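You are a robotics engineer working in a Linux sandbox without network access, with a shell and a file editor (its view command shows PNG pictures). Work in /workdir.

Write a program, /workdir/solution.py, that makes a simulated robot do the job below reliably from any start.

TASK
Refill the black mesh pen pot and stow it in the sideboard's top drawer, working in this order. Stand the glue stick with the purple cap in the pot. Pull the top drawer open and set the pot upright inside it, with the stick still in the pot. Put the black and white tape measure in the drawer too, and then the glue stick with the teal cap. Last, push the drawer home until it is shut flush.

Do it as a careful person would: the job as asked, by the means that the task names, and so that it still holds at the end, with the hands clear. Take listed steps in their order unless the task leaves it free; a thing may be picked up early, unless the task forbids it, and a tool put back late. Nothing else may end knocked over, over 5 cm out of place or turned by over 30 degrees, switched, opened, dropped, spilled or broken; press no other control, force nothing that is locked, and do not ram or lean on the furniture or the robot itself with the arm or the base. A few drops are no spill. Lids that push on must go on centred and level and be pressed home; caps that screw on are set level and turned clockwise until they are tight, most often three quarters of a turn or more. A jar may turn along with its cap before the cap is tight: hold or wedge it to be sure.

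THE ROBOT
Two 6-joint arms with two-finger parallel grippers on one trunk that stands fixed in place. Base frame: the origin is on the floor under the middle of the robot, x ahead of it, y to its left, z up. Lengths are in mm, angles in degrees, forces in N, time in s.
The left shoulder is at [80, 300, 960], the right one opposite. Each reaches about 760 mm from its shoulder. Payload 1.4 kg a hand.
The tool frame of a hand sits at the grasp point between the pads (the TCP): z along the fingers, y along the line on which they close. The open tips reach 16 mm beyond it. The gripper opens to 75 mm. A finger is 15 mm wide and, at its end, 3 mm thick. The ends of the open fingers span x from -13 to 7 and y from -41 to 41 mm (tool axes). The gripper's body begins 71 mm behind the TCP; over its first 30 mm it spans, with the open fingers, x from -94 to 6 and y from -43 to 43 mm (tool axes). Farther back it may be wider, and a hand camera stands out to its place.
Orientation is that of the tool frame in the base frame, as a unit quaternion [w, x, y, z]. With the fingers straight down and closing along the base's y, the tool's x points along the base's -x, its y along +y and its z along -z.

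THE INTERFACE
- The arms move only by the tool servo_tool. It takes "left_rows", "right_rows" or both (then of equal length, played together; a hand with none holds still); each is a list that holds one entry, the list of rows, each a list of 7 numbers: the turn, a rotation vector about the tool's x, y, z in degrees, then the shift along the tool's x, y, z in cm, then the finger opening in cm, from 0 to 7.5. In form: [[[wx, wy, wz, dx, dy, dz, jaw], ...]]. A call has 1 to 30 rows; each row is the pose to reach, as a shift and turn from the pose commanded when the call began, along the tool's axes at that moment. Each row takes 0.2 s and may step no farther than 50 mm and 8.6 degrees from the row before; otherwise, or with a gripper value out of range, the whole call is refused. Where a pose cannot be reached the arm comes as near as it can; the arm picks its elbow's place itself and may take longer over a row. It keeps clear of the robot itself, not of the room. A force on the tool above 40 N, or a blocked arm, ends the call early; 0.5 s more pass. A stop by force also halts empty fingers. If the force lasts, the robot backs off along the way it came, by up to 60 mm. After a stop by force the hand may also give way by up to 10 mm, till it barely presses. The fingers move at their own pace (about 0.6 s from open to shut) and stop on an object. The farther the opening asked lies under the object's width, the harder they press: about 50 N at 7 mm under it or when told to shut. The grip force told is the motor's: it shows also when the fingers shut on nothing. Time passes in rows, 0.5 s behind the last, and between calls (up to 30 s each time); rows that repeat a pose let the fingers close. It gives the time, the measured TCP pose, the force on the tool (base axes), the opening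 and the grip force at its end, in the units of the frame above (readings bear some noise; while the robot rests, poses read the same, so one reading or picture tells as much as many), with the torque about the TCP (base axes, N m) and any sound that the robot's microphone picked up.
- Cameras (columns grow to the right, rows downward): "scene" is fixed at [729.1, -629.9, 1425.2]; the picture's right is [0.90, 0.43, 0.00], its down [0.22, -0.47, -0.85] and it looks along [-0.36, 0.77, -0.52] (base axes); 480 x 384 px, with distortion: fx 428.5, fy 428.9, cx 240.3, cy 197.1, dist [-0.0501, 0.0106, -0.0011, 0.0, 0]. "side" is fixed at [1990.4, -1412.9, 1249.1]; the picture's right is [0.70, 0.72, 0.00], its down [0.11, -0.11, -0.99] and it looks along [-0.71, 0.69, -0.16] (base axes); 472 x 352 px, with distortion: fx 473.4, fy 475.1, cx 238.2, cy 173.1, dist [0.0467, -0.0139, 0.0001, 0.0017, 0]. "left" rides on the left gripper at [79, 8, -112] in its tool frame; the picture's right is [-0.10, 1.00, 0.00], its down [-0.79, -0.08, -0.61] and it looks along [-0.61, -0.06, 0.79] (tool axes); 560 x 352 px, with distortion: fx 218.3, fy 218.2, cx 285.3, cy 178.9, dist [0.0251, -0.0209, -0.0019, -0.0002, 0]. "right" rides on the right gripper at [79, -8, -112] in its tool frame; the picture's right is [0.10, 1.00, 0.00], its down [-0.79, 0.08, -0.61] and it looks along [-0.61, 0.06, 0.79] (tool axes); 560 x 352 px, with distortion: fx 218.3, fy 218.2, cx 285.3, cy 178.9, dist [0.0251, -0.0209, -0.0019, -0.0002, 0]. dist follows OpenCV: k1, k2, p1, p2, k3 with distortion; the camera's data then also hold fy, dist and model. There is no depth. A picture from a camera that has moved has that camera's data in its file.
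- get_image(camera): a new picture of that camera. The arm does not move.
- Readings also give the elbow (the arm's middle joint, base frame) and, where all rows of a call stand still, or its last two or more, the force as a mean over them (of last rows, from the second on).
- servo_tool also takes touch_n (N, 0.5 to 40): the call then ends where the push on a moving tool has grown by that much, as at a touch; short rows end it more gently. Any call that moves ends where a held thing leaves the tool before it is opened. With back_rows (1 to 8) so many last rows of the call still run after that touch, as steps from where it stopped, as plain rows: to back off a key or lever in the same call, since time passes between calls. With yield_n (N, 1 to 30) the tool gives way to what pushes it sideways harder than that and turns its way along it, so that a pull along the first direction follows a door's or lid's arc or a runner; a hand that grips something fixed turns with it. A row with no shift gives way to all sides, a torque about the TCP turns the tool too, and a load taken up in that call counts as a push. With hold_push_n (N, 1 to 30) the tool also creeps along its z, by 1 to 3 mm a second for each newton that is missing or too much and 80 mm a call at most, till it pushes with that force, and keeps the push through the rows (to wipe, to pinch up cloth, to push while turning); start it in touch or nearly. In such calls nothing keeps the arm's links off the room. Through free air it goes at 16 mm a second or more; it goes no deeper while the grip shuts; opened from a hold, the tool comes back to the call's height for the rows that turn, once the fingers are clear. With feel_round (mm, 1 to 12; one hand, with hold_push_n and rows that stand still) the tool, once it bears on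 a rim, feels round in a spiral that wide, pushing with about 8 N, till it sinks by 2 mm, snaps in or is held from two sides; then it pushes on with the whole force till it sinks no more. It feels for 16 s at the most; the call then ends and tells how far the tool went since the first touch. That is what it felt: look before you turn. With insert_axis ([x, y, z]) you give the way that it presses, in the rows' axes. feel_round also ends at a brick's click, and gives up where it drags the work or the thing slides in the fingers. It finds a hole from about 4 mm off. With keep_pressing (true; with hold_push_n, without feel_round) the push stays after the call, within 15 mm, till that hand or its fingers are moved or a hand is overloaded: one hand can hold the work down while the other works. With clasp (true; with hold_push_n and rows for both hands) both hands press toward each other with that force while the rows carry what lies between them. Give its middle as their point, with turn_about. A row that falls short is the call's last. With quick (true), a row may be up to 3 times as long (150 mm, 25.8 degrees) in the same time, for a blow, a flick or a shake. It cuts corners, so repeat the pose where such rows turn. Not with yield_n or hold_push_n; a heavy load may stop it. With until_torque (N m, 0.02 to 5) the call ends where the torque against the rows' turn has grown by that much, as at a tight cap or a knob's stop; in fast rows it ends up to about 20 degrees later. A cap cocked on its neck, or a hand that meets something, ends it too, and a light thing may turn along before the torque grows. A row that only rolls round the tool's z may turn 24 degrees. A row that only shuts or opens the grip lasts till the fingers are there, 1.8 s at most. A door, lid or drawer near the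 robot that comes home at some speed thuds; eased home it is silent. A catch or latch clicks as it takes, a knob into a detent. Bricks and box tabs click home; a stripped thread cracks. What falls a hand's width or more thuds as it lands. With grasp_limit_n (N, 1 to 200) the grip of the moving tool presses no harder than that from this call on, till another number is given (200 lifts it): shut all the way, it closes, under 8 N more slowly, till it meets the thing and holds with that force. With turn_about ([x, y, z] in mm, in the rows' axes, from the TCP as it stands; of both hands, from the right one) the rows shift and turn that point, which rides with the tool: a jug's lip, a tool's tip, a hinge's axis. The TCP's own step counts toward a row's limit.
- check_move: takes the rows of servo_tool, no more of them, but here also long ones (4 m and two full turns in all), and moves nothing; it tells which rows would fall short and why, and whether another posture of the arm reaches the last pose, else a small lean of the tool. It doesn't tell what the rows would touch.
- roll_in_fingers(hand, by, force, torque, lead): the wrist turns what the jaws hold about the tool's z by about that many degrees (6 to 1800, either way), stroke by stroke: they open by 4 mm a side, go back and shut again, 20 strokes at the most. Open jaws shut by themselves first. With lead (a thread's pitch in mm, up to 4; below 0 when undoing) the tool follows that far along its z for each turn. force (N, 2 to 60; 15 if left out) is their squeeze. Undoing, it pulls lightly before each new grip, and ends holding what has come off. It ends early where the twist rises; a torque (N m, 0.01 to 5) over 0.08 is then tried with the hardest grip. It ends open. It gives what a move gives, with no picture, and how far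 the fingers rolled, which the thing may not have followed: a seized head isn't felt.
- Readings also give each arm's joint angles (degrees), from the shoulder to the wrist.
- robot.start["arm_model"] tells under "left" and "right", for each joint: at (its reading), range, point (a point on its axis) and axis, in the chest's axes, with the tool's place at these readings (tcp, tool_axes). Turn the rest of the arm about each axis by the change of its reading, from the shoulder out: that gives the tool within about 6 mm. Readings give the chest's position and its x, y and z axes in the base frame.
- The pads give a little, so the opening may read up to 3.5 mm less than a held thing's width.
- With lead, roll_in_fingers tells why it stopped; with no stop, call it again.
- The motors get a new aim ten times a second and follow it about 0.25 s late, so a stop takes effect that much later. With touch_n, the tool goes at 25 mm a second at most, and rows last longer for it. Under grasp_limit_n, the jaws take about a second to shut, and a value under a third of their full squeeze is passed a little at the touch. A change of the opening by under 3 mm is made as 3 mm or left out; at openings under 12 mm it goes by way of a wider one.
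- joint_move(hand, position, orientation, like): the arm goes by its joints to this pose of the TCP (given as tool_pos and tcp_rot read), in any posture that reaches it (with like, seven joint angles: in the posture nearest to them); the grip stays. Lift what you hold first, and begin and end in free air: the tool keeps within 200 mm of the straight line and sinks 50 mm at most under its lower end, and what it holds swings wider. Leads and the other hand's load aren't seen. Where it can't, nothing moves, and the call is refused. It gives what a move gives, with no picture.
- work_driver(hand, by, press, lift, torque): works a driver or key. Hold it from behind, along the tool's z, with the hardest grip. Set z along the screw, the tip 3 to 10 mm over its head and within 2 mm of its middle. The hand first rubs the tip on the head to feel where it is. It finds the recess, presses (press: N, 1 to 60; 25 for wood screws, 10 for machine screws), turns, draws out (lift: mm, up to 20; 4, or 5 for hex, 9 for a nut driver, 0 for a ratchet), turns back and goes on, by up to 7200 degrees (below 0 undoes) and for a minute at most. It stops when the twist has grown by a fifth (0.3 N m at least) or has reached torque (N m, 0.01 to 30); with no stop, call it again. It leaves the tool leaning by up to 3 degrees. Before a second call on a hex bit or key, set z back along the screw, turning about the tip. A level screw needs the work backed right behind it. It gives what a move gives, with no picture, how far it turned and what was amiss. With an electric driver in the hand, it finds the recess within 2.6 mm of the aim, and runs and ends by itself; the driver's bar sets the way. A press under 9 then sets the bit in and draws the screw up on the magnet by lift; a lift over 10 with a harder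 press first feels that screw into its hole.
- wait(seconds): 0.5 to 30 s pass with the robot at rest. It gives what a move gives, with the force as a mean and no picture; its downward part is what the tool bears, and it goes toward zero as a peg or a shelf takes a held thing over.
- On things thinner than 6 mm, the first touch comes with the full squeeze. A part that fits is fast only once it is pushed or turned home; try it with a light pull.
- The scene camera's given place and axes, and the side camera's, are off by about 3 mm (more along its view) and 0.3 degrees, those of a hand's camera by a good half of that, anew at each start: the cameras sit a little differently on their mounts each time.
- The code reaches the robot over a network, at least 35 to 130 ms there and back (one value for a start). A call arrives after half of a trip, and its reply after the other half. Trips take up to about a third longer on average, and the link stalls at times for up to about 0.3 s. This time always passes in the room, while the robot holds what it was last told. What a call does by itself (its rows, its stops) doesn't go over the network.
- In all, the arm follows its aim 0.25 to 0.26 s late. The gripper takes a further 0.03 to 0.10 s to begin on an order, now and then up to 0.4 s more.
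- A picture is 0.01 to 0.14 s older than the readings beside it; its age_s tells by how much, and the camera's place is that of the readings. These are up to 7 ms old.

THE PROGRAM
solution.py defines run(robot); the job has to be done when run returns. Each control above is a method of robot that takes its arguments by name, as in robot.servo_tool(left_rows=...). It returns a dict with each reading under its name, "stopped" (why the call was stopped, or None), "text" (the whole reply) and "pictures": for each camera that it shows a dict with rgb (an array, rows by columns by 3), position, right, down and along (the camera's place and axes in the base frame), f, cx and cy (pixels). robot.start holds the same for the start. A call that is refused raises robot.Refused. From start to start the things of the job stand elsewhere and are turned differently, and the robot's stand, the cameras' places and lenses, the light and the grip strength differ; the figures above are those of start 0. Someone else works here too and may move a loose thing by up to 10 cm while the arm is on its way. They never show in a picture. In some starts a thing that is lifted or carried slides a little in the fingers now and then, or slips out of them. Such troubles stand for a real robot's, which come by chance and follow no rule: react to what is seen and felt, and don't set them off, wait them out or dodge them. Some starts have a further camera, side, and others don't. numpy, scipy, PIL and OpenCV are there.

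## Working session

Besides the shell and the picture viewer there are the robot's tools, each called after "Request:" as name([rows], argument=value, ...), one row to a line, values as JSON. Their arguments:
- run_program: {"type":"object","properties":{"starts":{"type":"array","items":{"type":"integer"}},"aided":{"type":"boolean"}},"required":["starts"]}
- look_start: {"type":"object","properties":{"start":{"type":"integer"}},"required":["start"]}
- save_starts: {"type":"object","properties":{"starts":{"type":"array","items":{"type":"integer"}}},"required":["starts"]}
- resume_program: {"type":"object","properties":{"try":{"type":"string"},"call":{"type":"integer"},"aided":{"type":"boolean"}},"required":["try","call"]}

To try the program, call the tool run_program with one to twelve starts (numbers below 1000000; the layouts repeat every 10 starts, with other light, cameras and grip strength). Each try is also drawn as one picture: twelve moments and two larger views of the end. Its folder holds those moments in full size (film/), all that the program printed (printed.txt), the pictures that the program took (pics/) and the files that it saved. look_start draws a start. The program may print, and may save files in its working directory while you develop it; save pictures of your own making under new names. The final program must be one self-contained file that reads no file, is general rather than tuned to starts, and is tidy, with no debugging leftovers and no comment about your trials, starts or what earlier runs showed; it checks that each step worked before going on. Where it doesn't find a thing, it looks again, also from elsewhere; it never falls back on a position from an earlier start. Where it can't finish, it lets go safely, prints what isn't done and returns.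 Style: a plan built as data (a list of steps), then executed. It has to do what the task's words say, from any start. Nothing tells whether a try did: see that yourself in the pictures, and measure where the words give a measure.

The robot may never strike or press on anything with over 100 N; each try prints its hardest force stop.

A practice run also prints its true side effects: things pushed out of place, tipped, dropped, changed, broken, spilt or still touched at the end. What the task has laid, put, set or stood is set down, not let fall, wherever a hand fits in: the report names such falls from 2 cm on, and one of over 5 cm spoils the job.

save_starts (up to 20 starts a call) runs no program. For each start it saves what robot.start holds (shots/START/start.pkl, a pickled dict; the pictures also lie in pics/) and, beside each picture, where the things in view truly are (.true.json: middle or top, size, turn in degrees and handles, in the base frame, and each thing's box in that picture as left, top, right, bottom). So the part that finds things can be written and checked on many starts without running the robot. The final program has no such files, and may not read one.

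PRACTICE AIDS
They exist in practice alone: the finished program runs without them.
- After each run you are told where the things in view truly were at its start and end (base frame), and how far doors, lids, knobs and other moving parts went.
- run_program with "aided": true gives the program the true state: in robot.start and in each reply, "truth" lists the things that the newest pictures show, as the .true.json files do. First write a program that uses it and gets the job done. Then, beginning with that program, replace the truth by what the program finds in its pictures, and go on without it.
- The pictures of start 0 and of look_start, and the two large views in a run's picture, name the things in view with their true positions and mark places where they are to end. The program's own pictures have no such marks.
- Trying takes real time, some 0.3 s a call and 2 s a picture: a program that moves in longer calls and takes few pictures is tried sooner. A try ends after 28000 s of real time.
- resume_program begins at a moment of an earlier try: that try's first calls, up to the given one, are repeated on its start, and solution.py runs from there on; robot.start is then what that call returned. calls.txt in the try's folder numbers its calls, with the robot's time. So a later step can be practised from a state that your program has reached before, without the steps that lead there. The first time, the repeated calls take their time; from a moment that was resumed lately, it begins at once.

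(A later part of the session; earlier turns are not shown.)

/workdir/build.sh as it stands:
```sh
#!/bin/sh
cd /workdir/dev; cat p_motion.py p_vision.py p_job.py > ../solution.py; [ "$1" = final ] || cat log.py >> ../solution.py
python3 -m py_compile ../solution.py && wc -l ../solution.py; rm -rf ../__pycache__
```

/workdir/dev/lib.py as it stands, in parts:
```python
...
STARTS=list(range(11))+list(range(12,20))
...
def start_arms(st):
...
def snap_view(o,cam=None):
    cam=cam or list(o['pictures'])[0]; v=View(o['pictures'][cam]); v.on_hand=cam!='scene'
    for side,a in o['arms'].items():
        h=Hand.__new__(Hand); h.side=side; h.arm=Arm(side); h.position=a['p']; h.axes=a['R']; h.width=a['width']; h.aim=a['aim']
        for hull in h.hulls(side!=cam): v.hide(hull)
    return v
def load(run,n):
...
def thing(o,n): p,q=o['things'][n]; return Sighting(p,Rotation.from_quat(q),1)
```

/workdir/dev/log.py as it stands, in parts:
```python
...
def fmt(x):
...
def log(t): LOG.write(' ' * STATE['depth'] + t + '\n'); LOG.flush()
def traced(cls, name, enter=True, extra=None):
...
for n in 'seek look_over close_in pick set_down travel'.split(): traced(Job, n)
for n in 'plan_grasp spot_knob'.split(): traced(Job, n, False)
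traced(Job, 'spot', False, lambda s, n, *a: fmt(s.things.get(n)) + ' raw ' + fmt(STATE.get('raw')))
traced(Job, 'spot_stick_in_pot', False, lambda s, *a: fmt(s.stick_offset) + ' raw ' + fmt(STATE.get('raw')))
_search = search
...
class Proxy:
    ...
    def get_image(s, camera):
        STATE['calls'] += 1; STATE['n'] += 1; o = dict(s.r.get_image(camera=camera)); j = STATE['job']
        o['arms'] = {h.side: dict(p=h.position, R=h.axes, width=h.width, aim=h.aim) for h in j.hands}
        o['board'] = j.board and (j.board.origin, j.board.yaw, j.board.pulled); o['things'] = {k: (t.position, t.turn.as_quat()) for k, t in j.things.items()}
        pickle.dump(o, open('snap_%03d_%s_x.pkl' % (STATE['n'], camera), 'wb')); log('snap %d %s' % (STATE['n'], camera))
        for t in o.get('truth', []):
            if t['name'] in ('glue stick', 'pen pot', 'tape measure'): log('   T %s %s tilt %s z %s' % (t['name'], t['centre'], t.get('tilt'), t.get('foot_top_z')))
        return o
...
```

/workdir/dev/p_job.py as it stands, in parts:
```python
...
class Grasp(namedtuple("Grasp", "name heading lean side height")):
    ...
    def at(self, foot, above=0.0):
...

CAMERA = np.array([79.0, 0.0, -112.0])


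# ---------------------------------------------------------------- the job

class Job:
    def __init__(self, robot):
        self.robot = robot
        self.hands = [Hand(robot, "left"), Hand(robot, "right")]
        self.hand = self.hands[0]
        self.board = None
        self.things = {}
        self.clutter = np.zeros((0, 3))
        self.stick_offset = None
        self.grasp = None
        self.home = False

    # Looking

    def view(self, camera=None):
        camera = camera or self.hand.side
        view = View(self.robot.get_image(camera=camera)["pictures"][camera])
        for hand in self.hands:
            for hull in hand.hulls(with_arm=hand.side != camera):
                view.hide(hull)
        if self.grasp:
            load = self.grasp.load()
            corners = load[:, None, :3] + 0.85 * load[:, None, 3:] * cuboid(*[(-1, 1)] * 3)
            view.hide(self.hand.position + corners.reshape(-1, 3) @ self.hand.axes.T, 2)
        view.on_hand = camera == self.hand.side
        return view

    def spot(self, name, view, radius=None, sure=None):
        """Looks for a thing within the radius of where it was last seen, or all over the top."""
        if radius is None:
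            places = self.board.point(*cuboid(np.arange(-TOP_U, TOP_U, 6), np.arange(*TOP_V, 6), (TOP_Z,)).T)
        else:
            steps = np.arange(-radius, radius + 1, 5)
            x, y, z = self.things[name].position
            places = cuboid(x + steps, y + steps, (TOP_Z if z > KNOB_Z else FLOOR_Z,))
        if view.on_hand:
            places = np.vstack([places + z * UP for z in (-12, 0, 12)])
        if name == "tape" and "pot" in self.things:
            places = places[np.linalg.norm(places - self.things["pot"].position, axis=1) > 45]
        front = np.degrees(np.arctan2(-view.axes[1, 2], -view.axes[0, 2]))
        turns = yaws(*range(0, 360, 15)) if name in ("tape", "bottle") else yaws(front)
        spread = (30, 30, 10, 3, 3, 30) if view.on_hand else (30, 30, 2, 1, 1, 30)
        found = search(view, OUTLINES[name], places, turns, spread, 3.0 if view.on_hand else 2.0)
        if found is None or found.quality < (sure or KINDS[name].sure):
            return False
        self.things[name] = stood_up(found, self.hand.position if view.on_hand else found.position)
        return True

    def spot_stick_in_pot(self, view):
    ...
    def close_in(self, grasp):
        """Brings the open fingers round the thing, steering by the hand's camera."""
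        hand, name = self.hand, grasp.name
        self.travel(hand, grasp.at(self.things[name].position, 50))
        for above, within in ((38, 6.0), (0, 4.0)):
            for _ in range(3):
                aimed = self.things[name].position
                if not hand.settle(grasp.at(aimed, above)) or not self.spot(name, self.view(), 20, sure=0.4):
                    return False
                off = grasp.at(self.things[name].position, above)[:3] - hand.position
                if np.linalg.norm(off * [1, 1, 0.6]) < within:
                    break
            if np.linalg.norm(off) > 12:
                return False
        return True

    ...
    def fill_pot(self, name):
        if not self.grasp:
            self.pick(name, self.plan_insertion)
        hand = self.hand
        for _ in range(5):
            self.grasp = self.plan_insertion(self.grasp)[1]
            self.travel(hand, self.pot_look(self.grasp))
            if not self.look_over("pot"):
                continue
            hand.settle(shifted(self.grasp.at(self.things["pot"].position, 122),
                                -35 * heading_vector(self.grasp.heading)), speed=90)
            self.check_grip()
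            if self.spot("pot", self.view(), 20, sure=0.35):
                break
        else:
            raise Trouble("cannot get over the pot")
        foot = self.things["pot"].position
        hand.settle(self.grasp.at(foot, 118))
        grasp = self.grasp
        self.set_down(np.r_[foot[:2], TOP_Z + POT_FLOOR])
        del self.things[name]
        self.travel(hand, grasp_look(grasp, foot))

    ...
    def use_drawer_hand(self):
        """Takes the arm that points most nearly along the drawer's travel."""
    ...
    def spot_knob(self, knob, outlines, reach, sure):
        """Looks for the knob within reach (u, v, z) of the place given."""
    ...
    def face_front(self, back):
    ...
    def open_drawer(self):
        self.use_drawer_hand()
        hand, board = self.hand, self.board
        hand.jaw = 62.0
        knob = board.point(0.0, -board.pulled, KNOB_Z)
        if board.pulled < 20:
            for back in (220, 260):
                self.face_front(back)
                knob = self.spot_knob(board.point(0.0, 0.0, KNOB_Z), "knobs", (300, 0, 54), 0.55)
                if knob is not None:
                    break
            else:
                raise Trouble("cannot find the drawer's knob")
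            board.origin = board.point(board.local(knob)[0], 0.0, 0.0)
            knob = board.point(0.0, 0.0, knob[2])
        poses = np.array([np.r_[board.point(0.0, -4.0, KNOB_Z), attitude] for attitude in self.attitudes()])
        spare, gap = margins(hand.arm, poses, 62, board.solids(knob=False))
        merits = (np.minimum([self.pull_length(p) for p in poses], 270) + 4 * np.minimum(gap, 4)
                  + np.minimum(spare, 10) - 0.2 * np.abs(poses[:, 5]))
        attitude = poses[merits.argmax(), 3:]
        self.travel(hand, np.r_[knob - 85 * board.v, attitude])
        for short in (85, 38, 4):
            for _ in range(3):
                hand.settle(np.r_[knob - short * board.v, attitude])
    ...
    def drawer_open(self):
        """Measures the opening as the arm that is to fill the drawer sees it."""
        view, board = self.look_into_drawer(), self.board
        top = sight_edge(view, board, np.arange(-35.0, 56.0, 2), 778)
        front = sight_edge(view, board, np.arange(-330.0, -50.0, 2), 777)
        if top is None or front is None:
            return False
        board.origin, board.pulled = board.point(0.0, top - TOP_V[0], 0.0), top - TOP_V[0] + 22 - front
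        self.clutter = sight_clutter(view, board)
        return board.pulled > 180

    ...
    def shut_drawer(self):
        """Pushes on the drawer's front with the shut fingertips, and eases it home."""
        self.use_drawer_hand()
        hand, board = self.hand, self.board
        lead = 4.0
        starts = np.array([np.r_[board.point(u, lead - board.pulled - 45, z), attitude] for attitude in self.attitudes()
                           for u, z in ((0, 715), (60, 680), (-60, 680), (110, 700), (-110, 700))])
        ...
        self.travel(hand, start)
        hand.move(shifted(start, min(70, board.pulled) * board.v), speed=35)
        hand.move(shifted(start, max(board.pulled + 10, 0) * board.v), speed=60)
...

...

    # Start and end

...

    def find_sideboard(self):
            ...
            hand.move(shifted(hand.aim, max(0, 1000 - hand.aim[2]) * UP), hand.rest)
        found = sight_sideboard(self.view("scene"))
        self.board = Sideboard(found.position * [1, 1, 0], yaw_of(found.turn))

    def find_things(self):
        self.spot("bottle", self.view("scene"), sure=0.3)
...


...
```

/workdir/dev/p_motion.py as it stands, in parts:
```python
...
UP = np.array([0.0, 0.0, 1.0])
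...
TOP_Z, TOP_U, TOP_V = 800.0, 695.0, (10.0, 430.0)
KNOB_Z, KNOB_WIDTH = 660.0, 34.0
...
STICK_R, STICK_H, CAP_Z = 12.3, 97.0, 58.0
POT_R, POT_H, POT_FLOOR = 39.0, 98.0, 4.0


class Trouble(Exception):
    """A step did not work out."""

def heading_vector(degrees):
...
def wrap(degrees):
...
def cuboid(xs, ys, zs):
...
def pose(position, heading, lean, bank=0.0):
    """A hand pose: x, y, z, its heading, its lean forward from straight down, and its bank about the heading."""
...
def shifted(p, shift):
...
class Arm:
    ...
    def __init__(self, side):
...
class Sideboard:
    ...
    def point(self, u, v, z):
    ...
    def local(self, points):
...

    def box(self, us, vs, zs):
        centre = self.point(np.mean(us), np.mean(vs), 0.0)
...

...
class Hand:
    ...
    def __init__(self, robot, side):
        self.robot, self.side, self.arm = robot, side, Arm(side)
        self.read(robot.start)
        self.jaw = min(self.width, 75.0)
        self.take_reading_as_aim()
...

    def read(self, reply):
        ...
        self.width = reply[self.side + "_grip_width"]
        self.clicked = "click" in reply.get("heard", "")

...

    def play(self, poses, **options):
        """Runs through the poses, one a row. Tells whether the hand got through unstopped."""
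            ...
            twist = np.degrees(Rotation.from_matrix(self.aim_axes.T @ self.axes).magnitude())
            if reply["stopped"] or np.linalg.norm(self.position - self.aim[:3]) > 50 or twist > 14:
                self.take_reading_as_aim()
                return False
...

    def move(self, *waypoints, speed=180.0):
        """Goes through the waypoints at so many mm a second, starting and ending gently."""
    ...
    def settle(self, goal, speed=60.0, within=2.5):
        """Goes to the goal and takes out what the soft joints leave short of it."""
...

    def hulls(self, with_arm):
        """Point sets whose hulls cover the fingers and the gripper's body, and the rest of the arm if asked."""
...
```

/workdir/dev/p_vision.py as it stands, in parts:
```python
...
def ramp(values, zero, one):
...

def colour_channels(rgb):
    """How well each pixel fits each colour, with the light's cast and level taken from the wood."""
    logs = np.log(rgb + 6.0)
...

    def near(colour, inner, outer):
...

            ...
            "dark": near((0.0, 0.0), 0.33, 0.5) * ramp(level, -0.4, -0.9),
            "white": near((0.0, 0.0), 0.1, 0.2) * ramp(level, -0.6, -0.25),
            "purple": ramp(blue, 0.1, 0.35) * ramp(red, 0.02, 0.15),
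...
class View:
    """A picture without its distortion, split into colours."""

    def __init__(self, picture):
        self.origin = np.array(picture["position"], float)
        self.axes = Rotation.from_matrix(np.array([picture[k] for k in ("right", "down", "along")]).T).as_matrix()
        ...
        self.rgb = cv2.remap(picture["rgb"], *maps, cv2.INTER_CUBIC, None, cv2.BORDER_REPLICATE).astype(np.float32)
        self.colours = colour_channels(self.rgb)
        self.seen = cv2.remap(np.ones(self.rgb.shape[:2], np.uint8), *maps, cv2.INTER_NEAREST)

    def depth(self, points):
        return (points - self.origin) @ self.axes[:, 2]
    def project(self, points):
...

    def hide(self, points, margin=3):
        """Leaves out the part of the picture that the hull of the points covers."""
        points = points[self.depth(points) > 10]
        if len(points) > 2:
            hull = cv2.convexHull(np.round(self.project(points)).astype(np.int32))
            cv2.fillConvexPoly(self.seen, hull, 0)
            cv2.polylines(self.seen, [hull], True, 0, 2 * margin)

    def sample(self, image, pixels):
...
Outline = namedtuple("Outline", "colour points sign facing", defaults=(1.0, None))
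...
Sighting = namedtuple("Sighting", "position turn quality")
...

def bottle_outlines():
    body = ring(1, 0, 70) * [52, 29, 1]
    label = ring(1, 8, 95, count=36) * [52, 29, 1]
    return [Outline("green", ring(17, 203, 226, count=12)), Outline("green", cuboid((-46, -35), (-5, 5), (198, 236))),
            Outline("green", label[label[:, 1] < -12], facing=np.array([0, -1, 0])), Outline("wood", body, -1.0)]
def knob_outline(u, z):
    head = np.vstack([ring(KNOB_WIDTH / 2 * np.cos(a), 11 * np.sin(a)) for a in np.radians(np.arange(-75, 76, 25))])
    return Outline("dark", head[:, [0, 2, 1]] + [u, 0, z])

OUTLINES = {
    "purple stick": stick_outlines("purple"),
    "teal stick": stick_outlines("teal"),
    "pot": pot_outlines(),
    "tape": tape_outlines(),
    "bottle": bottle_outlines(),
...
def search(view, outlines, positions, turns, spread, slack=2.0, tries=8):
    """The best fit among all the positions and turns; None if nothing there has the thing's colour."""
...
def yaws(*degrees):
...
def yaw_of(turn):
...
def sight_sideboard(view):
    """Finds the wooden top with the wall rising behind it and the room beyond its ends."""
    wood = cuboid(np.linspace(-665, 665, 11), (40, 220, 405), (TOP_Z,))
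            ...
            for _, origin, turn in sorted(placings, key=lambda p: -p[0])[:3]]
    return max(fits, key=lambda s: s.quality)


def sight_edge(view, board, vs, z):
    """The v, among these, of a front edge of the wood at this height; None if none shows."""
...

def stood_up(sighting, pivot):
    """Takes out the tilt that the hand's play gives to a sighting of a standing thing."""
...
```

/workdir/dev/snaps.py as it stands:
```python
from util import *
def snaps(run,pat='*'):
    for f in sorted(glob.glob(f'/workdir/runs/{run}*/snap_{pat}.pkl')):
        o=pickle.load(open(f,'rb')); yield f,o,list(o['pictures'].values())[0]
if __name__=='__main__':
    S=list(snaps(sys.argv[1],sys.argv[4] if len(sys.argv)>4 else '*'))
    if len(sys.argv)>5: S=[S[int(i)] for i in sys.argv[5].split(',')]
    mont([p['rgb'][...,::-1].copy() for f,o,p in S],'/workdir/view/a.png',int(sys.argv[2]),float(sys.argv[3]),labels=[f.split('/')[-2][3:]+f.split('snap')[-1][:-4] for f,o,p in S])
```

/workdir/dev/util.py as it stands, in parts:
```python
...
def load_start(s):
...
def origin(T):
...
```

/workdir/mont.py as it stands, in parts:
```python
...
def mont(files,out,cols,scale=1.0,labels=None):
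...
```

View /workdir/view/a.png

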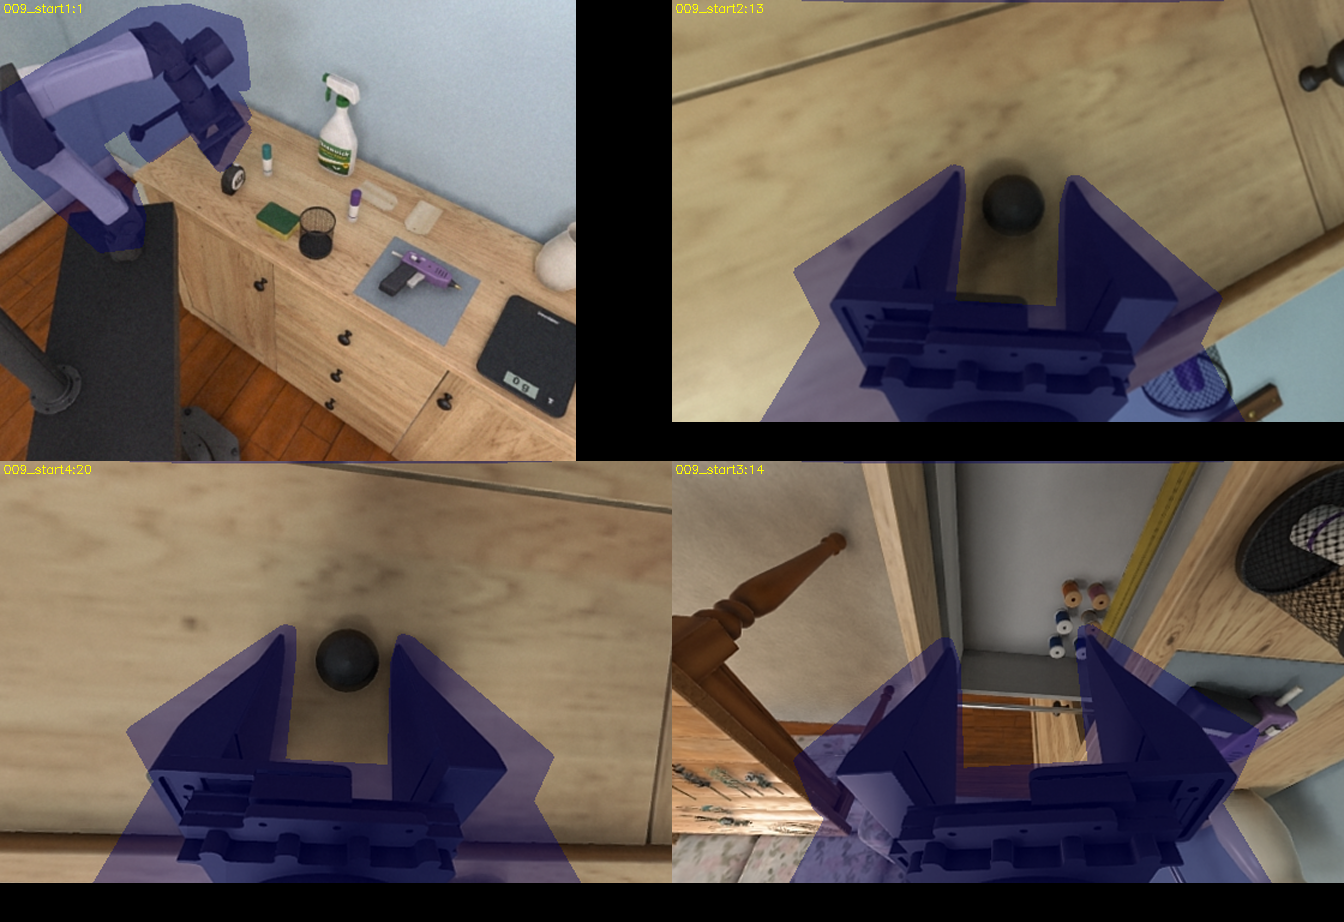

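```bash
cd /workdir/dev; cat > t1.py <<'E'
from lib import *
from util import mont
def tints(rgb):
    logs = np.log(rgb + 6.0); level = logs.mean(-1)
    tint = cv2.GaussianBlur(logs[..., [0, 2]] - logs[..., [1]], (0, 0), 0.6)
    wood = usual = np.array([0.13, -0.24], np.float32)
    for radius in (0.16, 0.12, 0.1, 0.08):
        like = (np.linalg.norm(tint - wood, axis=-1) < radius) & (level > 4.0)
        wood = np.median(tint[like], 0) if like.sum() > 1000 else usual
    return '%.2f,%.2f,%.1f'%(*wood,np.median(level[like]))
for run in ('009_start3','009_start2','009_start4','009_start5'):
    print(run,' '.join('%d%s:%s'%(int(f.split('snap_')[1][:3]),f.split('_')[-2][0],tints(snap_view(pickle.load(open(f,'rb'))).rgb)) for f in sorted(glob.glob(f'/workdir/runs/{run}/snap*'))[2:22]))
ims=[]
for run,n,c in (('009_start2',13,'dark'),('009_start4',20,'dark'),('009_start3',14,'wood')):
    v=snap_view(load(run,n)); ims.append(cv2.cvtColor((v.colours[c]*255).astype(np.uint8),cv2.COLOR_GRAY2BGR))
mont(ims,'/workdir/view/a.png',3,.7)
o=load('009_start4',20); v=snap_view(o); b=Sideboard(*o['board']); knob=np.array([562.7,75.3,671.0])
steps = cuboid(*(np.arange(-r, r + 1, step) for r, step in zip((18,0,18), (6, 20, 6))))
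turns = Rotation.from_euler("ZY", [(b.yaw, roll) for roll in (-3, 0, 3)], degrees=True)
print(search(v, OUTLINES['knob'], knob + b.point(*steps.T) - b.origin, turns,(30, 30, 30, 4, 4, 4), 4.0, 4))
E
python3 t1.py
```

```text
009_start3 3s:0.11,-0.26,4.8 4l:0.16,-0.29,4.7 5l:0.16,-0.29,4.8 6l:0.16,-0.29,4.8 7l:0.18,-0.30,4.9 8l:0.17,-0.30,4.9 9l:0.17,-0.30,4.9 10r:0.23,-0.34,4.8 11r:0.21,-0.32,4.8 12r:0.20,-0.32,4.8 13r:0.20,-0.32,4.7 14l:0.13,-0.18,4.8 15r:0.21,-0.33,4.7 16r:0.20,-0.33,4.9 17r:0.20,-0.33,4.8 18r:0.20,-0.33,4.8 19r:0.20,-0.32,4.9 20r:0.20,-0.32,4.9 21r:0.20,-0.33,4.8 22r:0.21,-0.33,4.7
009_start2 3s:0.18,-0.30,4.9 4l:0.10,-0.25,5.1 5l:0.09,-0.25,5.0 6l:0.09,-0.25,5.0 7l:0.12,-0.26,4.9 8l:0.11,-0.26,5.0 9l:0.11,-0.26,5.0 10r:0.13,-0.31,4.9 11r:0.12,-0.30,4.7 12r:0.12,-0.29,4.8 13r:0.11,-0.30,4.9 14r:0.13,-0.31,4.9 15r:0.12,-0.30,4.8 16r:0.12,-0.29,4.9 17r:0.11,-0.30,4.9 18r:0.13,-0.31,4.9 19r:0.12,-0.30,4.8 20r:0.12,-0.29,4.8 21r:0.11,-0.30,4.8 22r:0.13,-0.31,4.8
009_start4 3s:0.15,-0.27,5.0 4l:0.12,-0.21,5.2 5l:0.12,-0.22,5.1 6l:0.13,-0.22,5.1 7l:0.13,-0.22,5.1 8l:0.12,-0.21,5.1 9l:0.12,-0.21,5.2 10l:0.14,-0.22,5.1 11l:0.14,-0.22,5.1 12l:0.14,-0.22,5.1 13l:0.14,-0.22,5.1 14l:0.14,-0.22,5.2 15l:0.14,-0.22,5.2 16l:0.14,-0.22,5.1 17r:0.16,-0.25,5.0 18r:0.15,-0.24,5.0 19r:0.15,-0.24,5.0 20r:0.14,-0.24,4.9 21r:0.16,-0.25,5.0 22r:0.15,-0.24,4.9
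009_start5 3s:0.19,-0.30,5.1 4l:0.16,-0.28,5.0 5l:0.16,-0.28,5.1 6l:0.15,-0.28,4.9 7l:0.15,-0.28,5.0 8l:0.18,-0.30,4.9 9l:0.17,-0.29,5.0 10l:0.17,-0.30,4.8 11r:0.22,-0.32,5.0 12r:0.20,-0.30,5.0 13r:0.20,-0.31,4.9 14r:0.19,-0.30,5.0 15l:0.18,-0.28,4.9 16l:0.17,-0.29,5.0 17l:0.17,-0.29,5.0 18l:0.17,-0.29,5.0 19l:0.18,-0.29,4.9 20l:0.16,-0.30,5.0 21l:0.16,-0.30,5.0 22l:0.16,-0.30,5.0
Sighting(position=array([562.3,  76.4, 670.4]), turn=Rotation.from_matrix(array([[ 0.7,  0.7,  0. ],
                            [-0.7,  0.7, -0. ],
                            [-0. ,  0. ,  1. ]])), quality=np.float64(0.2965818436709749))
```

View /workdir/view/a.png

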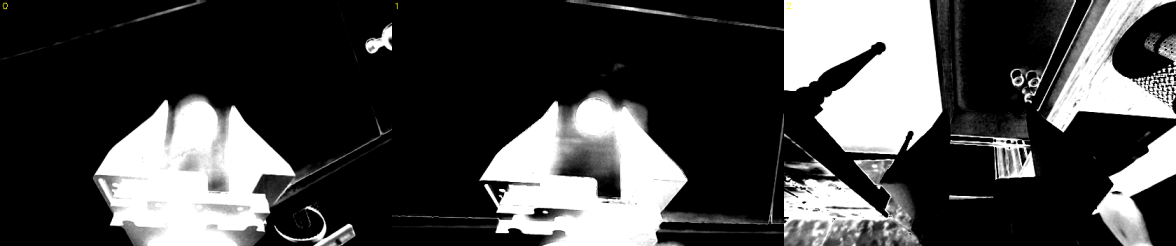

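```bash
cd /workdir/dev && python3 - <<'E'
s=open('p_vision.py').read()
s=s.replace('''def colour_channels(rgb):
    """How well each pixel fits each colour, with the light's cast and level taken from the wood."""''','''def colour_channels(rgb, region):
    """How well each pixel fits each colour, with the light's cast and level taken from the wood in the region."""''')
s=s.replace("< radius) & (level > 4.0)","< radius) & (level > 4.0) & region")
s=s.replace('''            "white": near''','''            "black": near((0.0, 0.0), 0.2, 0.4) * ramp(level, -0.6, -1.4),
            "white": near''')
s=s.replace('''    def __init__(self, picture):
        self.origin''','''    def __init__(self, picture, board=None):
        self.on_hand = picture["f"] < 300
        self.origin''') if False else s.replace('''    def __init__(self, picture):
        self.origin''','''    def __init__(self, picture, on_hand, board=None):
        self.on_hand = on_hand
        self.origin''')
s=s.replace('''        self.colours = colour_channels(self.rgb)
        self.seen = cv2.remap(np.ones(self.rgb.shape[:2], np.uint8), *maps, cv2.INTER_NEAREST)
''','''        self.seen = cv2.remap(np.ones(self.rgb.shape[:2], np.uint8), *maps, cv2.INTER_NEAREST) > 0
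        self.colours = colour_channels(self.rgb, self.region(board.carcass()) if board else self.seen)
''')
s=s.replace('''    def hide(self, points, margin=3):
        """Leaves out the part of the picture that the hull of the points covers."""
        points = points[self.depth(points) > 10]
        if len(points) > 2:
            hull = cv2.convexHull(np.round(self.project(points)).astype(np.int32))
            cv2.fillConvexPoly(self.seen, hull, 0)
            cv2.polylines(self.seen, [hull], True, 0, 2 * margin)
''','''    def region(self, points):
        """The part of the picture that the hull of the points covers, with a narrow margin."""
        mask = np.zeros(self.seen.shape, np.uint8)
        points = points[self.depth(points) > 10]
        if len(points) > 2:
            hull = cv2.convexHull(np.round(self.project(points)).astype(np.int32))
            cv2.fillConvexPoly(mask, hull, 1)
            cv2.polylines(mask, [hull], True, 1, 6)
        return mask > 0

    def hide(self, points):
        self.seen &= ~self.region(points)
''')
s=s.replace('''    return Outline("dark", head[:, [0, 2, 1]] + [u, 0, z])''','''    return Outline("black", head[:, [0, 2, 1]] + [u, 0, z])''')
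s=s.replace('''labels]

def bottle''','''labels]


def bottle''')
s=s.replace('''    """Finds the wooden top with the wall rising behind it and the room beyond its ends."""''','''    """Finds the wooden top with the wall rising behind it, then the knobs along its front; None if they do not show."""''')
s=s.replace('''    return max(fits, key=lambda s: s.quality)


def sight_edge''','''    carcass = max(fits, key=lambda s: s.quality)
    board = Sideboard(carcass.position * [1, 1, 0], yaw_of(carcass.turn))
    places = board.point(*cuboid(np.arange(-TOP_U, TOP_U, 5), np.arange(-24, 25, 6), (KNOB_Z,)).T)
    knobs = search(view, OUTLINES["knobs"], places, yaws(board.yaw), (20, 20, 2, 0.3, 0.3, 1), 4.0, 4)
    return Sideboard(knobs.position * [1, 1, 0], board.yaw) if knobs and knobs.quality > 0.4 else None


def sight_edge''')
open('p_vision.py','w').write(s)
s=open('p_motion.py').read()
s=s.replace('''    def box(self, us, vs, zs):''','''    def carcass(self):
        return self.point(*cuboid(np.linspace(-TOP_U, TOP_U, 29), np.linspace(*TOP_V, 8), range(100, 801, 50)).T)

    def box(self, us, vs, zs):''')
open('p_motion.py','w').write(s)
s=open('lib.py').read()
s=s.replace("v=View(o['pictures'][cam]); v.on_hand=cam!='scene'","v=View(o['pictures'][cam],cam!='scene',o.get('board') and Sideboard(*o['board']))")
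s+='''
def start_snap(i):
    st=pickle.load(open(f'/workdir/shots/{i}/start.pkl','rb')); arms=start_arms(st)
    for side,a in arms.items():
        h,b,pt=Rotation.from_matrix(a['R']).as_euler('ZXY',degrees=True); a['aim']=pose(a['p'],h,wrap(180-pt),b)
    return dict(pictures=st['pictures'],arms=arms)
'''
open('lib.py','w').write(s)
E
cat data.py | head -14; cat t_board.py; cat > t2.py <<'E'
from lib import *
_s=search
def search(*a,**k):
    global Q; r=_s(*a,**k); Q=r and round(r.quality,2); return r
for i in STARTS:
    o=start_snap(i); t=time.time(); b=sight_sideboard(snap_view(o,'scene')); print(i,b and (b.origin,round(b.yaw,1)),Q,'%.1fs'%(time.time()-t))
for f in sorted(glob.glob('/workdir/runs/00[89]*/snap_001*')):
    b=sight_sideboard(snap_view(pickle.load(open(f,'rb')),'scene')); print(f[14:24],b and (b.origin,round(b.yaw,1)),Q)
E
python3 t2.py
```

```text
from snaps import *
def named(truth):
    """job things by my names; sticks told apart later by caller"""
    out={}
    for t in truth:
        n={'pen pot':'pot','tape measure':'tape'}.get(t['name'],t['name'])
        if n=='spray bottle' and 'size' in t: n='bottle'
        if n=='glue stick': out.setdefault('sticks',[]).append(t)
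        elif n in ('pot','tape','bottle','top craft sideboard drawer'): out.setdefault(n,t)
    return out
def crop(p,X,half,size=160):
    c=proj(p,X); d=(np.array(X)-p['position'])@np.array(p['along']); r=half*p['f']/d
    M=np.array([[2*r/size,0,c[0]-r],[0,2*r/size,c[1]-r]])
    return cv2.warpAffine(p['rgb'][...,::-1],M,(size,size),flags=cv2.INTER_CUBIC|cv2.WARP_INVERSE_MAP)
from lib import *
ims=[]
for s in STARTS:
    st,T=load_start(s); O=origin(T)
    for cam in sys.argv[1:]:
        if cam not in st['pictures']: continue
        t=time.time(); v=View(st['pictures'][cam]); g=sight_sideboard(v)
        print(s,cam,'du %.0f dv %.0f yaw %.1f q %.2f t %.1f'%((g.position-O)@U,(g.position-O)@V,yaw_of(g.turn)+45,g.quality,time.time()-t)); ims.append(draw(v,OUTLINES['sideboard'],g))
mont(ims,'/workdir/view/a.png',5,.62)Traceback (most recent call last):
  File "/workdir/dev/t2.py", line 6, in <module>
    o=start_snap(i); t=time.time(); b=sight_sideboard(snap_view(o,'scene')); print(i,b and (b.origin,round(b.yaw,1)),Q,'%.1fs'%(time.time()-t))
                                                                                                                     ^
NameError: name 'Q' is not defined
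```

```bash
cd /workdir/dev && cat > t2.py <<'E'
from lib import *
import lib
_s=search
def s2(*a,**k):
    global Q; r=_s(*a,**k); Q=r and round(r.quality,2); return r
lib.search=s2
for i in STARTS:
    o=start_snap(i); t=time.time(); b=sight_sideboard(snap_view(o,'scene')); O=origin(load_start(i)[1]); print(i,b and (-b.local(np.r_[O[:2],0])[:2],round(b.yaw,1)),Q,'%.1fs'%(time.time()-t))
for f in sorted(glob.glob('/workdir/runs/00[89]*/snap_001*')):
    b=sight_sideboard(snap_view(pickle.load(open(f,'rb')),'scene')); print(f[14:24],b and (b.origin,round(b.yaw,1)),Q)
# knob close-ups
for run,ns in (('009_start4',(17,18,19,20)),('009_start2',(10,11,12,13)),('009_start5',(11,12,13,14)),('009_start3',(10,11,12,13)),('008',(11,12,13,14))):
  r=[]
  for n in ns:
    o=load(run,n); v=snap_view(o); b=Sideboard(*o['board']); knob=b.point(0,0,665.)
    steps = cuboid(*(np.arange(-r, r + 1, step) for r, step in zip((42,20,42), (6, 20, 6))))
    turns = Rotation.from_euler("ZY", [(b.yaw, roll) for roll in (-3, 0, 3)], degrees=True)
    s=search(v, OUTLINES['knobs' if n==ns[0] else 'knob'], knob + b.point(*steps.T) - b.origin, turns,(30, 30, 30, 4, 4, 4), 4.0, 4); r.append('%s %.2f'%(s.position,s.quality))
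  print(run,*r)
o=load('009_start3',14); v=snap_view(o); b=Sideboard(*o['board']); print(sight_edge(v,b,np.arange(-35,56,2.),778),sight_edge(v,b,np.arange(-330,-50,2.),777))
E
python3 t2.py
```

```text
0 None 0.22 0.5s
1 (array([-2.8, -8.6]), np.float64(-45.1)) 0.58 0.4s
2 (array([-3.1, -0.6]), np.float64(-44.4)) 0.57 0.4s
3 (array([ 0.5, -5. ]), np.float64(-45.1)) 0.64 0.4s
4 (array([-1.2,  8.9]), np.float64(-45.3)) 0.61 0.4s
5 (array([-7.1,  9. ]), np.float64(-44.7)) 0.68 0.4s
6 None 0.34 0.4s
7 (array([ 2.2, -0.1]), np.float64(-45.2)) 0.56 0.4s
8 (array([-0.5, -4.8]), np.float64(-44.4)) 0.55 0.4s
9 (array([7.2, 0.7]), np.float64(-45.3)) 0.44 0.4s
10 None 0.33 0.4s
12 (array([-7.3,  9. ]), np.float64(-45.5)) 0.6 0.4s
13 (array([2.9, 0.6]), np.float64(-44.8)) 0.59 0.4s
14 (array([-5.1, -1.3]), np.float64(-44.7)) 0.66 0.4s
15 (array([-2.5, -4.5]), np.float64(-44.9)) 0.55 0.4s
16 (array([6. , 1.4]), np.float64(-45.4)) 0.57 0.4s
17 None 0.24 0.4s
18 None 0.21 0.4s
19 (array([ 3.9, -1.7]), np.float64(-45.2)) 0.57 0.4s
008_start0 (array([564.7,  72.9,   0. ]), np.float64(-45.1)) 0.59
009_start1 (array([520.7, 100.6,   0. ]), np.float64(-45.1)) 0.55
009_start2 (array([491.1, 141.8,   0. ]), np.float64(-44.8)) 0.57
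009_start3 (array([561.3,  65.5,   0. ]), np.float64(-45.0)) 0.6
009_start4 (array([571.2,  73.3,   0. ]), np.float64(-44.8)) 0.67
009_start5 (array([530.2, 116.4,   0. ]), np.float64(-45.1)) 0.7
009_start4 [577.2  81.5 669.1] 0.85 [563.5  74.3 671.7] 0.95 [562.8  75.3 671. ] 0.96 [562.4  76.6 670.5] 0.83
009_start2 [494.  159.5 659. ] 0.72 [492.5 143.7 666.8] 0.80 [494.2 141.4 665.2] 0.89 [494.2 141.7 664.5] 0.75
009_start5 [534.5 108.8 639.8] 0.71 [536.1 104.6 652.3] 0.80 [533.6 105.9 655.6] 0.86 [533.4 105.  656.9] 0.83
009_start3 [563.7  95.1 688.7] 0.67 [553.5  81.2 685.5] 0.88 [553.9  79.1 682. ] 0.95 [555.   78.5 679.8] 0.78
008 [571.2  83.5 669.2] 0.79 [561.3  73.4 671.3] 0.98 [562.   73.4 670.1] 0.92 [561.7  73.8 669.6] 0.88
21.0 -228.0
```

```bash
cd /workdir/runs; sed -n '/=== fill_pot (/,/=== pot_filled (/p' 009_start4/log.txt | grep -v 'T tape\|T glue stick \[52\|> travel\|snap' | cut -c1-135 | head -70
```

```text
=== fill_pot (purple stick)
> pick (purple stick,.)
 < plan_grasp (purple stick,.) (purple stick,29.6,45,0,86.0) 
  l #6 t12 aim [552.8 347.0 950.0 29.6 45.0 0.0] err [-4.5 0.7 1.2] F [-3.9 0.9 -1.1] w62.0  
 > look_over (purple stick)
     T glue stick [636.0, 395.0, 848.0] tilt 0 z [800.0, 897.0]
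     T pen pot [531.0, 166.0, 849.0] tilt 0 z [800.0, 898.0]
  < spot (purple stick,.,140) True S([648.6 401.8 810.4] yaw-176 tilt0 q0.83) raw S([648.2 391.7 806.6] yaw-176 tilt4 q0.83)
  < spot (teal stick,.,140) False S([534.6 415.6 800.0] yaw-81 tilt0 q0.80) raw S([529.0 400.7 800.5] yaw-152 tilt5 q0.64)
  < spot (pot,.,140) False S([543.0 172.8 800.2] yaw-95 tilt0 q0.95) raw S([673.3 126.9 813.2] yaw-142 tilt6 q0.25)
  < spot (tape,.,140) False S([386.0 488.8 800.1] yaw159 tilt0 q0.97) raw S([526.0 408.3 798.4] yaw-131 tilt0 q0.30)
 < look_over  True 
 < plan_grasp (purple stick,.) (purple stick,29.8,45,0,86.0) 
 > close_in ((purple stick,29.8,45,0,86.0))
   l #8 t15 aim [648.6 401.8 946.4 29.8 45.0 0.0] err [0.4 -1.4 5.3] F [-5.4 -0.5 -1.8] w62.0  
  l #9 t16 aim [648.6 401.8 934.4 29.8 45.0 0.0] err [-0.4 -1.5 6.0] F [-0.6 -0.6 1.3] w62.0  
  l #10 t17 aim [649.0 403.4 928.3 29.8 45.0 0.0] err [0.6 -1.6 8.4] F [0.9 0.5 2.7] w62.0  
  l #11 t18 aim [648.0 403.4 926.0 29.8 45.0 0.0] err [-0.6 -1.8 2.6] F [-5.0 -1.2 -0.3] w62.0  
     T glue stick [636.0, 395.0, 848.0] tilt 0 z [800.0, 897.0]
     T pen pot [531.0, 166.0, 849.0] tilt 0 z [800.0, 898.0]
  < spot (purple stick,.,20) True S([639.1 395.9 805.9] yaw-164 tilt0 q0.71) raw S([645.8 391.5 805.9] yaw-164 tilt4 q0.71)
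  l #13 t20 aim [639.1 395.9 929.9 29.8 45.0 0.0] err [-0.7 1.6 -7.2] F [6.4 0.7 0.8] w62.0  
  l #14 t21 aim [639.8 394.4 937.1 29.8 45.0 0.0] err [-2.5 1.4 -13.1] F [-0.7 0.0 -2.1] w62.0  
  l #15 t22 aim [641.5 394.5 943.0 29.8 45.0 0.0] err [-0.2 2.0 -5.0] F [0.9 1.1 -1.1] w62.0  
     T glue stick [636.0, 395.0, 848.0] tilt 0 z [800.0, 897.0]
     T pen pot [531.0, 166.0, 849.0] tilt 0 z [800.0, 898.0]
  < spot (purple stick,.,20) True S([638.6 392.7 807.4] yaw-157 tilt0 q0.71) raw S([646.6 388.4 807.6] yaw-157 tilt4 q0.71)
  l #17 t24 aim [638.6 392.7 931.4 29.8 45.0 0.0] err [-1.5 0.7 -9.7] F [6.6 1.7 -0.2] w62.0  
  l #18 t25 aim [640.0 392.1 941.0 29.8 45.0 0.0] err [-0.8 0.9 -8.8] F [-1.6 0.9 -2.3] w62.0  
     T glue stick [636.0, 395.0, 848.0] tilt 0 z [800.0, 897.0]
     T pen pot [531.0, 166.0, 849.0] tilt 0 z [800.0, 898.0]
  < spot (purple stick,.,20) True S([637.1 392.2 806.2] yaw-136 tilt0 q0.64) raw S([643.2 387.1 806.4] yaw-136 tilt4 q0.64)
  l #20 t27 aim [637.1 392.2 892.2 29.8 45.0 0.0] err [-0.6 0.6 -1.0] F [3.9 0.7 0.4] w62.0  
     T glue stick [636.0, 395.0, 848.0] tilt 0 z [800.0, 897.0]
     T pen pot [531.0, 166.0, 849.0] tilt 0 z [800.0, 898.0]
  < spot (purple stick,.,20) True S([640.5 394.5 806.9] yaw175 tilt0 q0.69) raw S([643.3 389.8 807.2] yaw176 tilt4 q0.69)
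  l #22 t29 aim [640.5 394.5 892.9 29.8 45.0 0.0] err [-1.7 -0.5 2.1] F [-4.3 -0.2 -0.6] w62.0  
  l #23 t30 aim [642.1 395.1 890.9 29.8 45.0 0.0] err [-1.4 -0.7 4.6] F [-6.2 0.0 0.7] w62.0  
  l #24 t31 aim [641.9 395.2 888.3 29.8 45.0 0.0] err [-1.0 -0.9 5.5] F [-3.2 0.5 1.2] w62.0  
     T glue stick [636.0, 395.0, 848.0] tilt 0 z [800.0, 897.0]
     T pen pot [531.0, 166.0, 849.0] tilt 0 z [800.0, 898.0]
  < spot (purple stick,.,20) True S([641.2 395.8 806.0] yaw-176 tilt0 q0.70) raw S([643.9 390.5 806.1] yaw-176 tilt4 q0.70)
 < close_in  True 
 l #26 t32 aim [641.9 395.2 888.3 29.8 45.0 0.0] err [-0.5 -0.4 5.6] F [-4.2 0.1 0.1] w23.4  
 l #27 t34 aim [641.9 395.2 918.3 29.8 45.0 0.0] err [-2.6 -0.7 -7.6] F [-5.8 -0.3 -2.7] w23.4  
 l #28 t37 aim [612.3 390.3 1018.3 29.8 45.0 0.0] err [-0.1 0.3 -13.8] F [-0.3 1.4 -2.6] w23.4  
 l #29 t41 aim [349.2 146.2 1024.1 -14.8 45.0 0.0] err [1.4 -0.5 -0.6] F [4.8 -2.2 2.6] w23.4  
> look_over (pot)
    T glue stick [350.0, 154.0, 978.0] tilt 2 z [929.0, 1026.0]
    T pen pot [531.0, 166.0, 849.0] tilt 0 z [800.0, 898.0]
 < spot (pot,.,140) True S([519.2 167.7 801.5] yaw172 tilt0 q0.64) raw S([531.2 153.0 810.2] yaw172 tilt5 q0.64)
 < spot (teal stick,.,140) False S([510.9 410.6 800.0] yaw-81 tilt0 q0.80) raw S([521.3 407.6 786.4] yaw155 tilt2 q0.38)
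 < spot (tape,.,140) False S([362.3 483.8 800.1] yaw159 tilt0 q0.97) raw S([483.4 377.6 812.6] yaw-141 tilt0 q0.28)
< look_over  True 
l #31 t45 aim [485.4 176.6 1017.4 -14.8 45.0 0.0] err [-4.8 0.4 -3.2] F [-4.1 0.8 -1.9] w23.4  
l #32 t46 aim [490.2 176.3 1020.7 -14.8 45.0 0.0] err [-2.5 -0.6 -1.3] F [-4.7 1.7 -2.8] w23.4  
l #33 t46 aim [487.9 177.2 1018.7 -14.8 45.0 0.0] err [-0.5 -1.2 0.3] F [2.0 -1.9 1.3] w23.4  
   T glue stick [485.0, 180.0, 974.0] tilt 2 z [925.0, 1023.0]
   T pen pot [531.0, 166.0, 849.0] tilt 0 z [800.0, 898.0]
< spot (pot,.,20) False S([519.2 167.7 801.5] yaw172 tilt0 q0.64) raw S([546.2 151.4 806.6] yaw157 tilt4 q0.35)
 l #35 t49 aim [325.0 145.6 1025.4 -16.1 45.0 0.0] err [1.5 -1.1 0.2] F [2.3 -0.9 1.1] w23.4  
> look_over (pot)
    T glue stick [327.0, 153.0, 980.0] tilt 3 z [931.0, 1029.0]
    T pen pot [531.0, 166.0, 849.0] tilt 0 z [800.0, 898.0]
 < spot (pot,.,140) True S([521.6 167.5 805.0] yaw158 tilt0 q0.62) raw S([529.1 152.7 810.7] yaw158 tilt4 q0.62)
 < spot (teal stick,.,140) False S([513.3 410.3 800.0] yaw-81 tilt0 q0.80) raw S([526.9 409.1 782.7] yaw167 tilt3 q0.45)
 < spot (tape,.,140) False S([364.7 483.5 800.1] yaw159 tilt0 q0.97) raw S([479.2 377.0 811.7] yaw-143 tilt0 q0.32)
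< look_over  True 
l #37 t53 aim [488.0 177.2 1020.9 -16.1 45.0 0.0] err [-3.8 -0.5 -1.5] F [-3.9 0.0 -1.5] w23.4  
l #38 t54 aim [491.8 177.6 1022.3 -16.1 45.0 0.0] err [-2.7 -0.9 -2.0] F [-4.3 0.4 -2.8] w23.4  
```

```bash
cd /workdir/dev && python3 - <<'E'
def sub(f,*pairs):
    s=open(f).read()
    for a,b in pairs:
        assert s.count(a)==1,(f,s.count(a),a)
        s=s.replace(a,b)
    open(f,'w').write(s)
open('edit.py','w').write('''def sub(f,*pairs):
    s=open(f).read()
    for a,b in pairs:
        assert s.count(a)==1,(f,s.count(a),a)
        s=s.replace(a,b)
    open(f,'w').write(s)
def between(f,a,b,new):
    s=open(f).read(); assert s.count(a)==1,(s.count(a),a); i=s.index(a); j=s.index(b,i) if b else len(s); open(f,'w').write(s[:i]+new+s[j:])
''')
from edit import *
sub('p_motion.py',
('''        self.read(robot.start)
''','''        self.clicked = False
        self.droop = Rotation.identity()
        self.read(robot.start)
'''),
('self.clicked = "click" in','self.clicked |= "click" in'),
('''            if reply["stopped"] or np.linalg.norm(self.position - self.aim[:3]) > 50 or twist > 14:
''','''            give = 24 + 2 * np.linalg.norm(self.force)
            if reply["stopped"] or np.linalg.norm(self.position - self.aim[:3]) > give or twist > give / 3:
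'''),
('def play(self, poses, **options):','def play(self, poses):'),(', **options)',')'),
('''    def hulls(self''','''    def correction(self):
        """The turn from the hand's attitude as it reads to its attitude as the camera has shown it."""
        return Rotation.from_matrix(self.axes @ self.droop.as_matrix() @ self.axes.T)

    def correct(self, turn):
        self.droop = Rotation.from_matrix(self.axes.T @ turn.as_matrix() @ self.axes) * self.droop

    def hulls(self'''))
sub('p_vision.py',
('''    def depth(self, points):''','''    def turn_about(self, pivot, turn):
        self.origin, self.axes = pivot + turn.apply(self.origin - pivot), turn.as_matrix() @ self.axes

    def depth(self, points):'''))
between('p_vision.py','def stood_up',None,'''def righting(sighting):
    """The turn that takes out the tilt which the hand's play gives to a sighting of a standing thing."""
    return Rotation.align_vectors([UP], [sighting.turn.apply(UP)])[0]


def turned(sighting, pivot, turn):
    return Sighting(pivot + turn.apply(sighting.position - pivot), turn * sighting.turn, sighting.quality)
''')
between('p_job.py','    def view(self','    def spot(self','''    def view(self, camera=None):
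        hand = self.hand
        camera = camera or hand.side
        view = View(self.robot.get_image(camera=camera)["pictures"][camera], camera == hand.side, self.board)
        for other in self.hands:
            for hull in other.hulls(with_arm=other.side != camera):
                view.hide(hull)
        if self.grasp:
            load = self.grasp.load()
            corners = load[:, None, :3] + 0.85 * load[:, None, 3:] * cuboid(*[(-1, 1)] * 3)
            view.hide(hand.position + corners.reshape(-1, 3) @ hand.axes.T)
        if view.on_hand:
            view.turn_about(hand.position, hand.correction())
        return view

''')
sub('p_job.py',
('''        spread = (30, 30, 10, 3, 3, 30) if view.on_hand else (30, 30, 2, 1, 1, 30)
''','''        spread = (30, 30, 10, 2, 2, 30) if view.on_hand else (30, 30, 2, 1, 1, 30)
'''),
('''        self.things[name] = stood_up(found, self.hand.position if view.on_hand else found.position)
        return True
''','''        pivot, turn = self.hand.position if view.on_hand else found.position, righting(found)
        self.things[name] = turned(found, pivot, turn)
        if view.on_hand and found.quality > 0.6:
            view.turn_about(pivot, turn ** 0.7)
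            self.hand.correct(turn ** 0.7)
        return True
'''),
('''                if np.linalg.norm(off * [1, 1, 0.6]) < within:''','''                if np.linalg.norm(off * [1, 1, 0.3 if above else 0.6]) < within:'''),
('''            hand.settle(shifted(self.grasp.at(self.things["pot"].position, 122),
                                -35 * heading_vector(self.grasp.heading)), speed=90)
''','''            hand.settle(shifted(self.grasp.at(self.things["pot"].position, 122),
                                -70 * heading_vector(self.grasp.heading + 40)), speed=90)
'''),
('''        self.grasp = None
        self.home = False
''','''        self.grasp = None
'''),
('''        self.use_drawer_hand()
        hand, board = self.hand, self.board
        hand.jaw = 62.0
''','''        if self.board.pulled > ENOUGH_PULL:
            return
        self.use_drawer_hand()
        hand, board = self.hand, self.board
        hand.jaw = 62.0
'''),
('"knobs", (300, 0, 54), 0.55)','"knobs", (72, 20, 54), 0.45)'),
('''            board.origin = board.point(board.local(knob)[0], 0.0, 0.0)
            knob = board.point(0.0, 0.0, knob[2])
''','''            knob = board.point(board.local(knob)[0], 0.0, knob[2])
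'''),
('return board.pulled > 180','return board.pulled > ENOUGH_PULL'),
('''CAMERA = np.array([79.0, 0.0, -112.0])


''',''),
)
between('p_job.py','''        hand.move(shifted(start, min(70''','''    # Start and end''','''        hand.clicked = False
        hand.move(shifted(start, min(70, board.pulled) * board.v), speed=35)
        for _ in range(25):
            left = lead - board.local(hand.position)[1]
            step = left - 25 if left > 35 else 4
            done = hand.move(shifted(hand.aim, step * board.v), speed=60 if step > 4 else 20)
            if not done or hand.force @ board.v < (-15 if hand.clicked else -30):
                break
        board.pulled = 0.0 if hand.clicked else max(lead - board.local(hand.position)[1], 0.0)
        hand.move(shifted(hand.aim, (board.local(hand.position - hand.aim[:3] + board.origin)[1] - 60) * board.v), speed=60)

    def drawer_shut(self):
        """The catch has clicked, and the drawer's knob stands in line with the others."""
        self.hand.jaw = 62.0
        self.face_front(220 + self.board.pulled)
        knob = self.spot_knob(self.board.point(0.0, 0.0, KNOB_Z), "knobs", (72, 20, 54), 0.45)
        return self.hand.clicked and knob is not None

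''')
between('p_job.py','''        found = sight_sideboard(self.view("scene"))''','    def find_things','''        for camera in ["scene"] + [name for name in self.robot.start["pictures"] if name != "scene"]:
            self.board = sight_sideboard(self.view(camera))
            if self.board:
                return
        for hand in self.hands:
            hand.rest = shifted(hand.rest, [-15, 25 * hand.arm.sign, 0])
        raise Trouble("cannot make out the sideboard")

''')
sub('p_motion.py',('''POT_R, POT_H, POT_FLOOR = 39.0, 98.0, 4.0
''','''POT_R, POT_H, POT_FLOOR = 39.0, 98.0, 4.0

ENOUGH_PULL = 180.0
CAMERA = np.array([79.0, 0.0, -112.0])
'''))
sub('log.py',("' raw ' + fmt(STATE.get('raw')))\ntraced(Job, 'spot_stick","' raw ' + fmt(STATE.get('raw')) + ' droop ' + fmt(s.hand.droop.as_rotvec(degrees=True)))\ntraced(Job, 'spot_stick"),
("for n in 'plan_grasp spot_knob'.split(): traced(Job, n, False)","traced(Job, 'plan_grasp', False); traced(Job, 'spot_knob', False, lambda s, *a: 'raw ' + fmt(STATE.get('raw')))"),
("o['arms'] = {h.side: dict(p=h.position,","o['grasp'] = j.grasp and tuple(j.grasp); o['arms'] = {h.side: dict(droop=h.droop.as_quat(), p=h.position,"))
E
cd .. && ./build.sh && python3 -c "
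from scipy.spatial.transform import Rotation as R; import scipy; print(scipy.__version__, (R.from_euler('z',10,degrees=True)**0.7).magnitude())"
```

```text
1211 ../solution.py
1.16.1 0.12217304555900846
```

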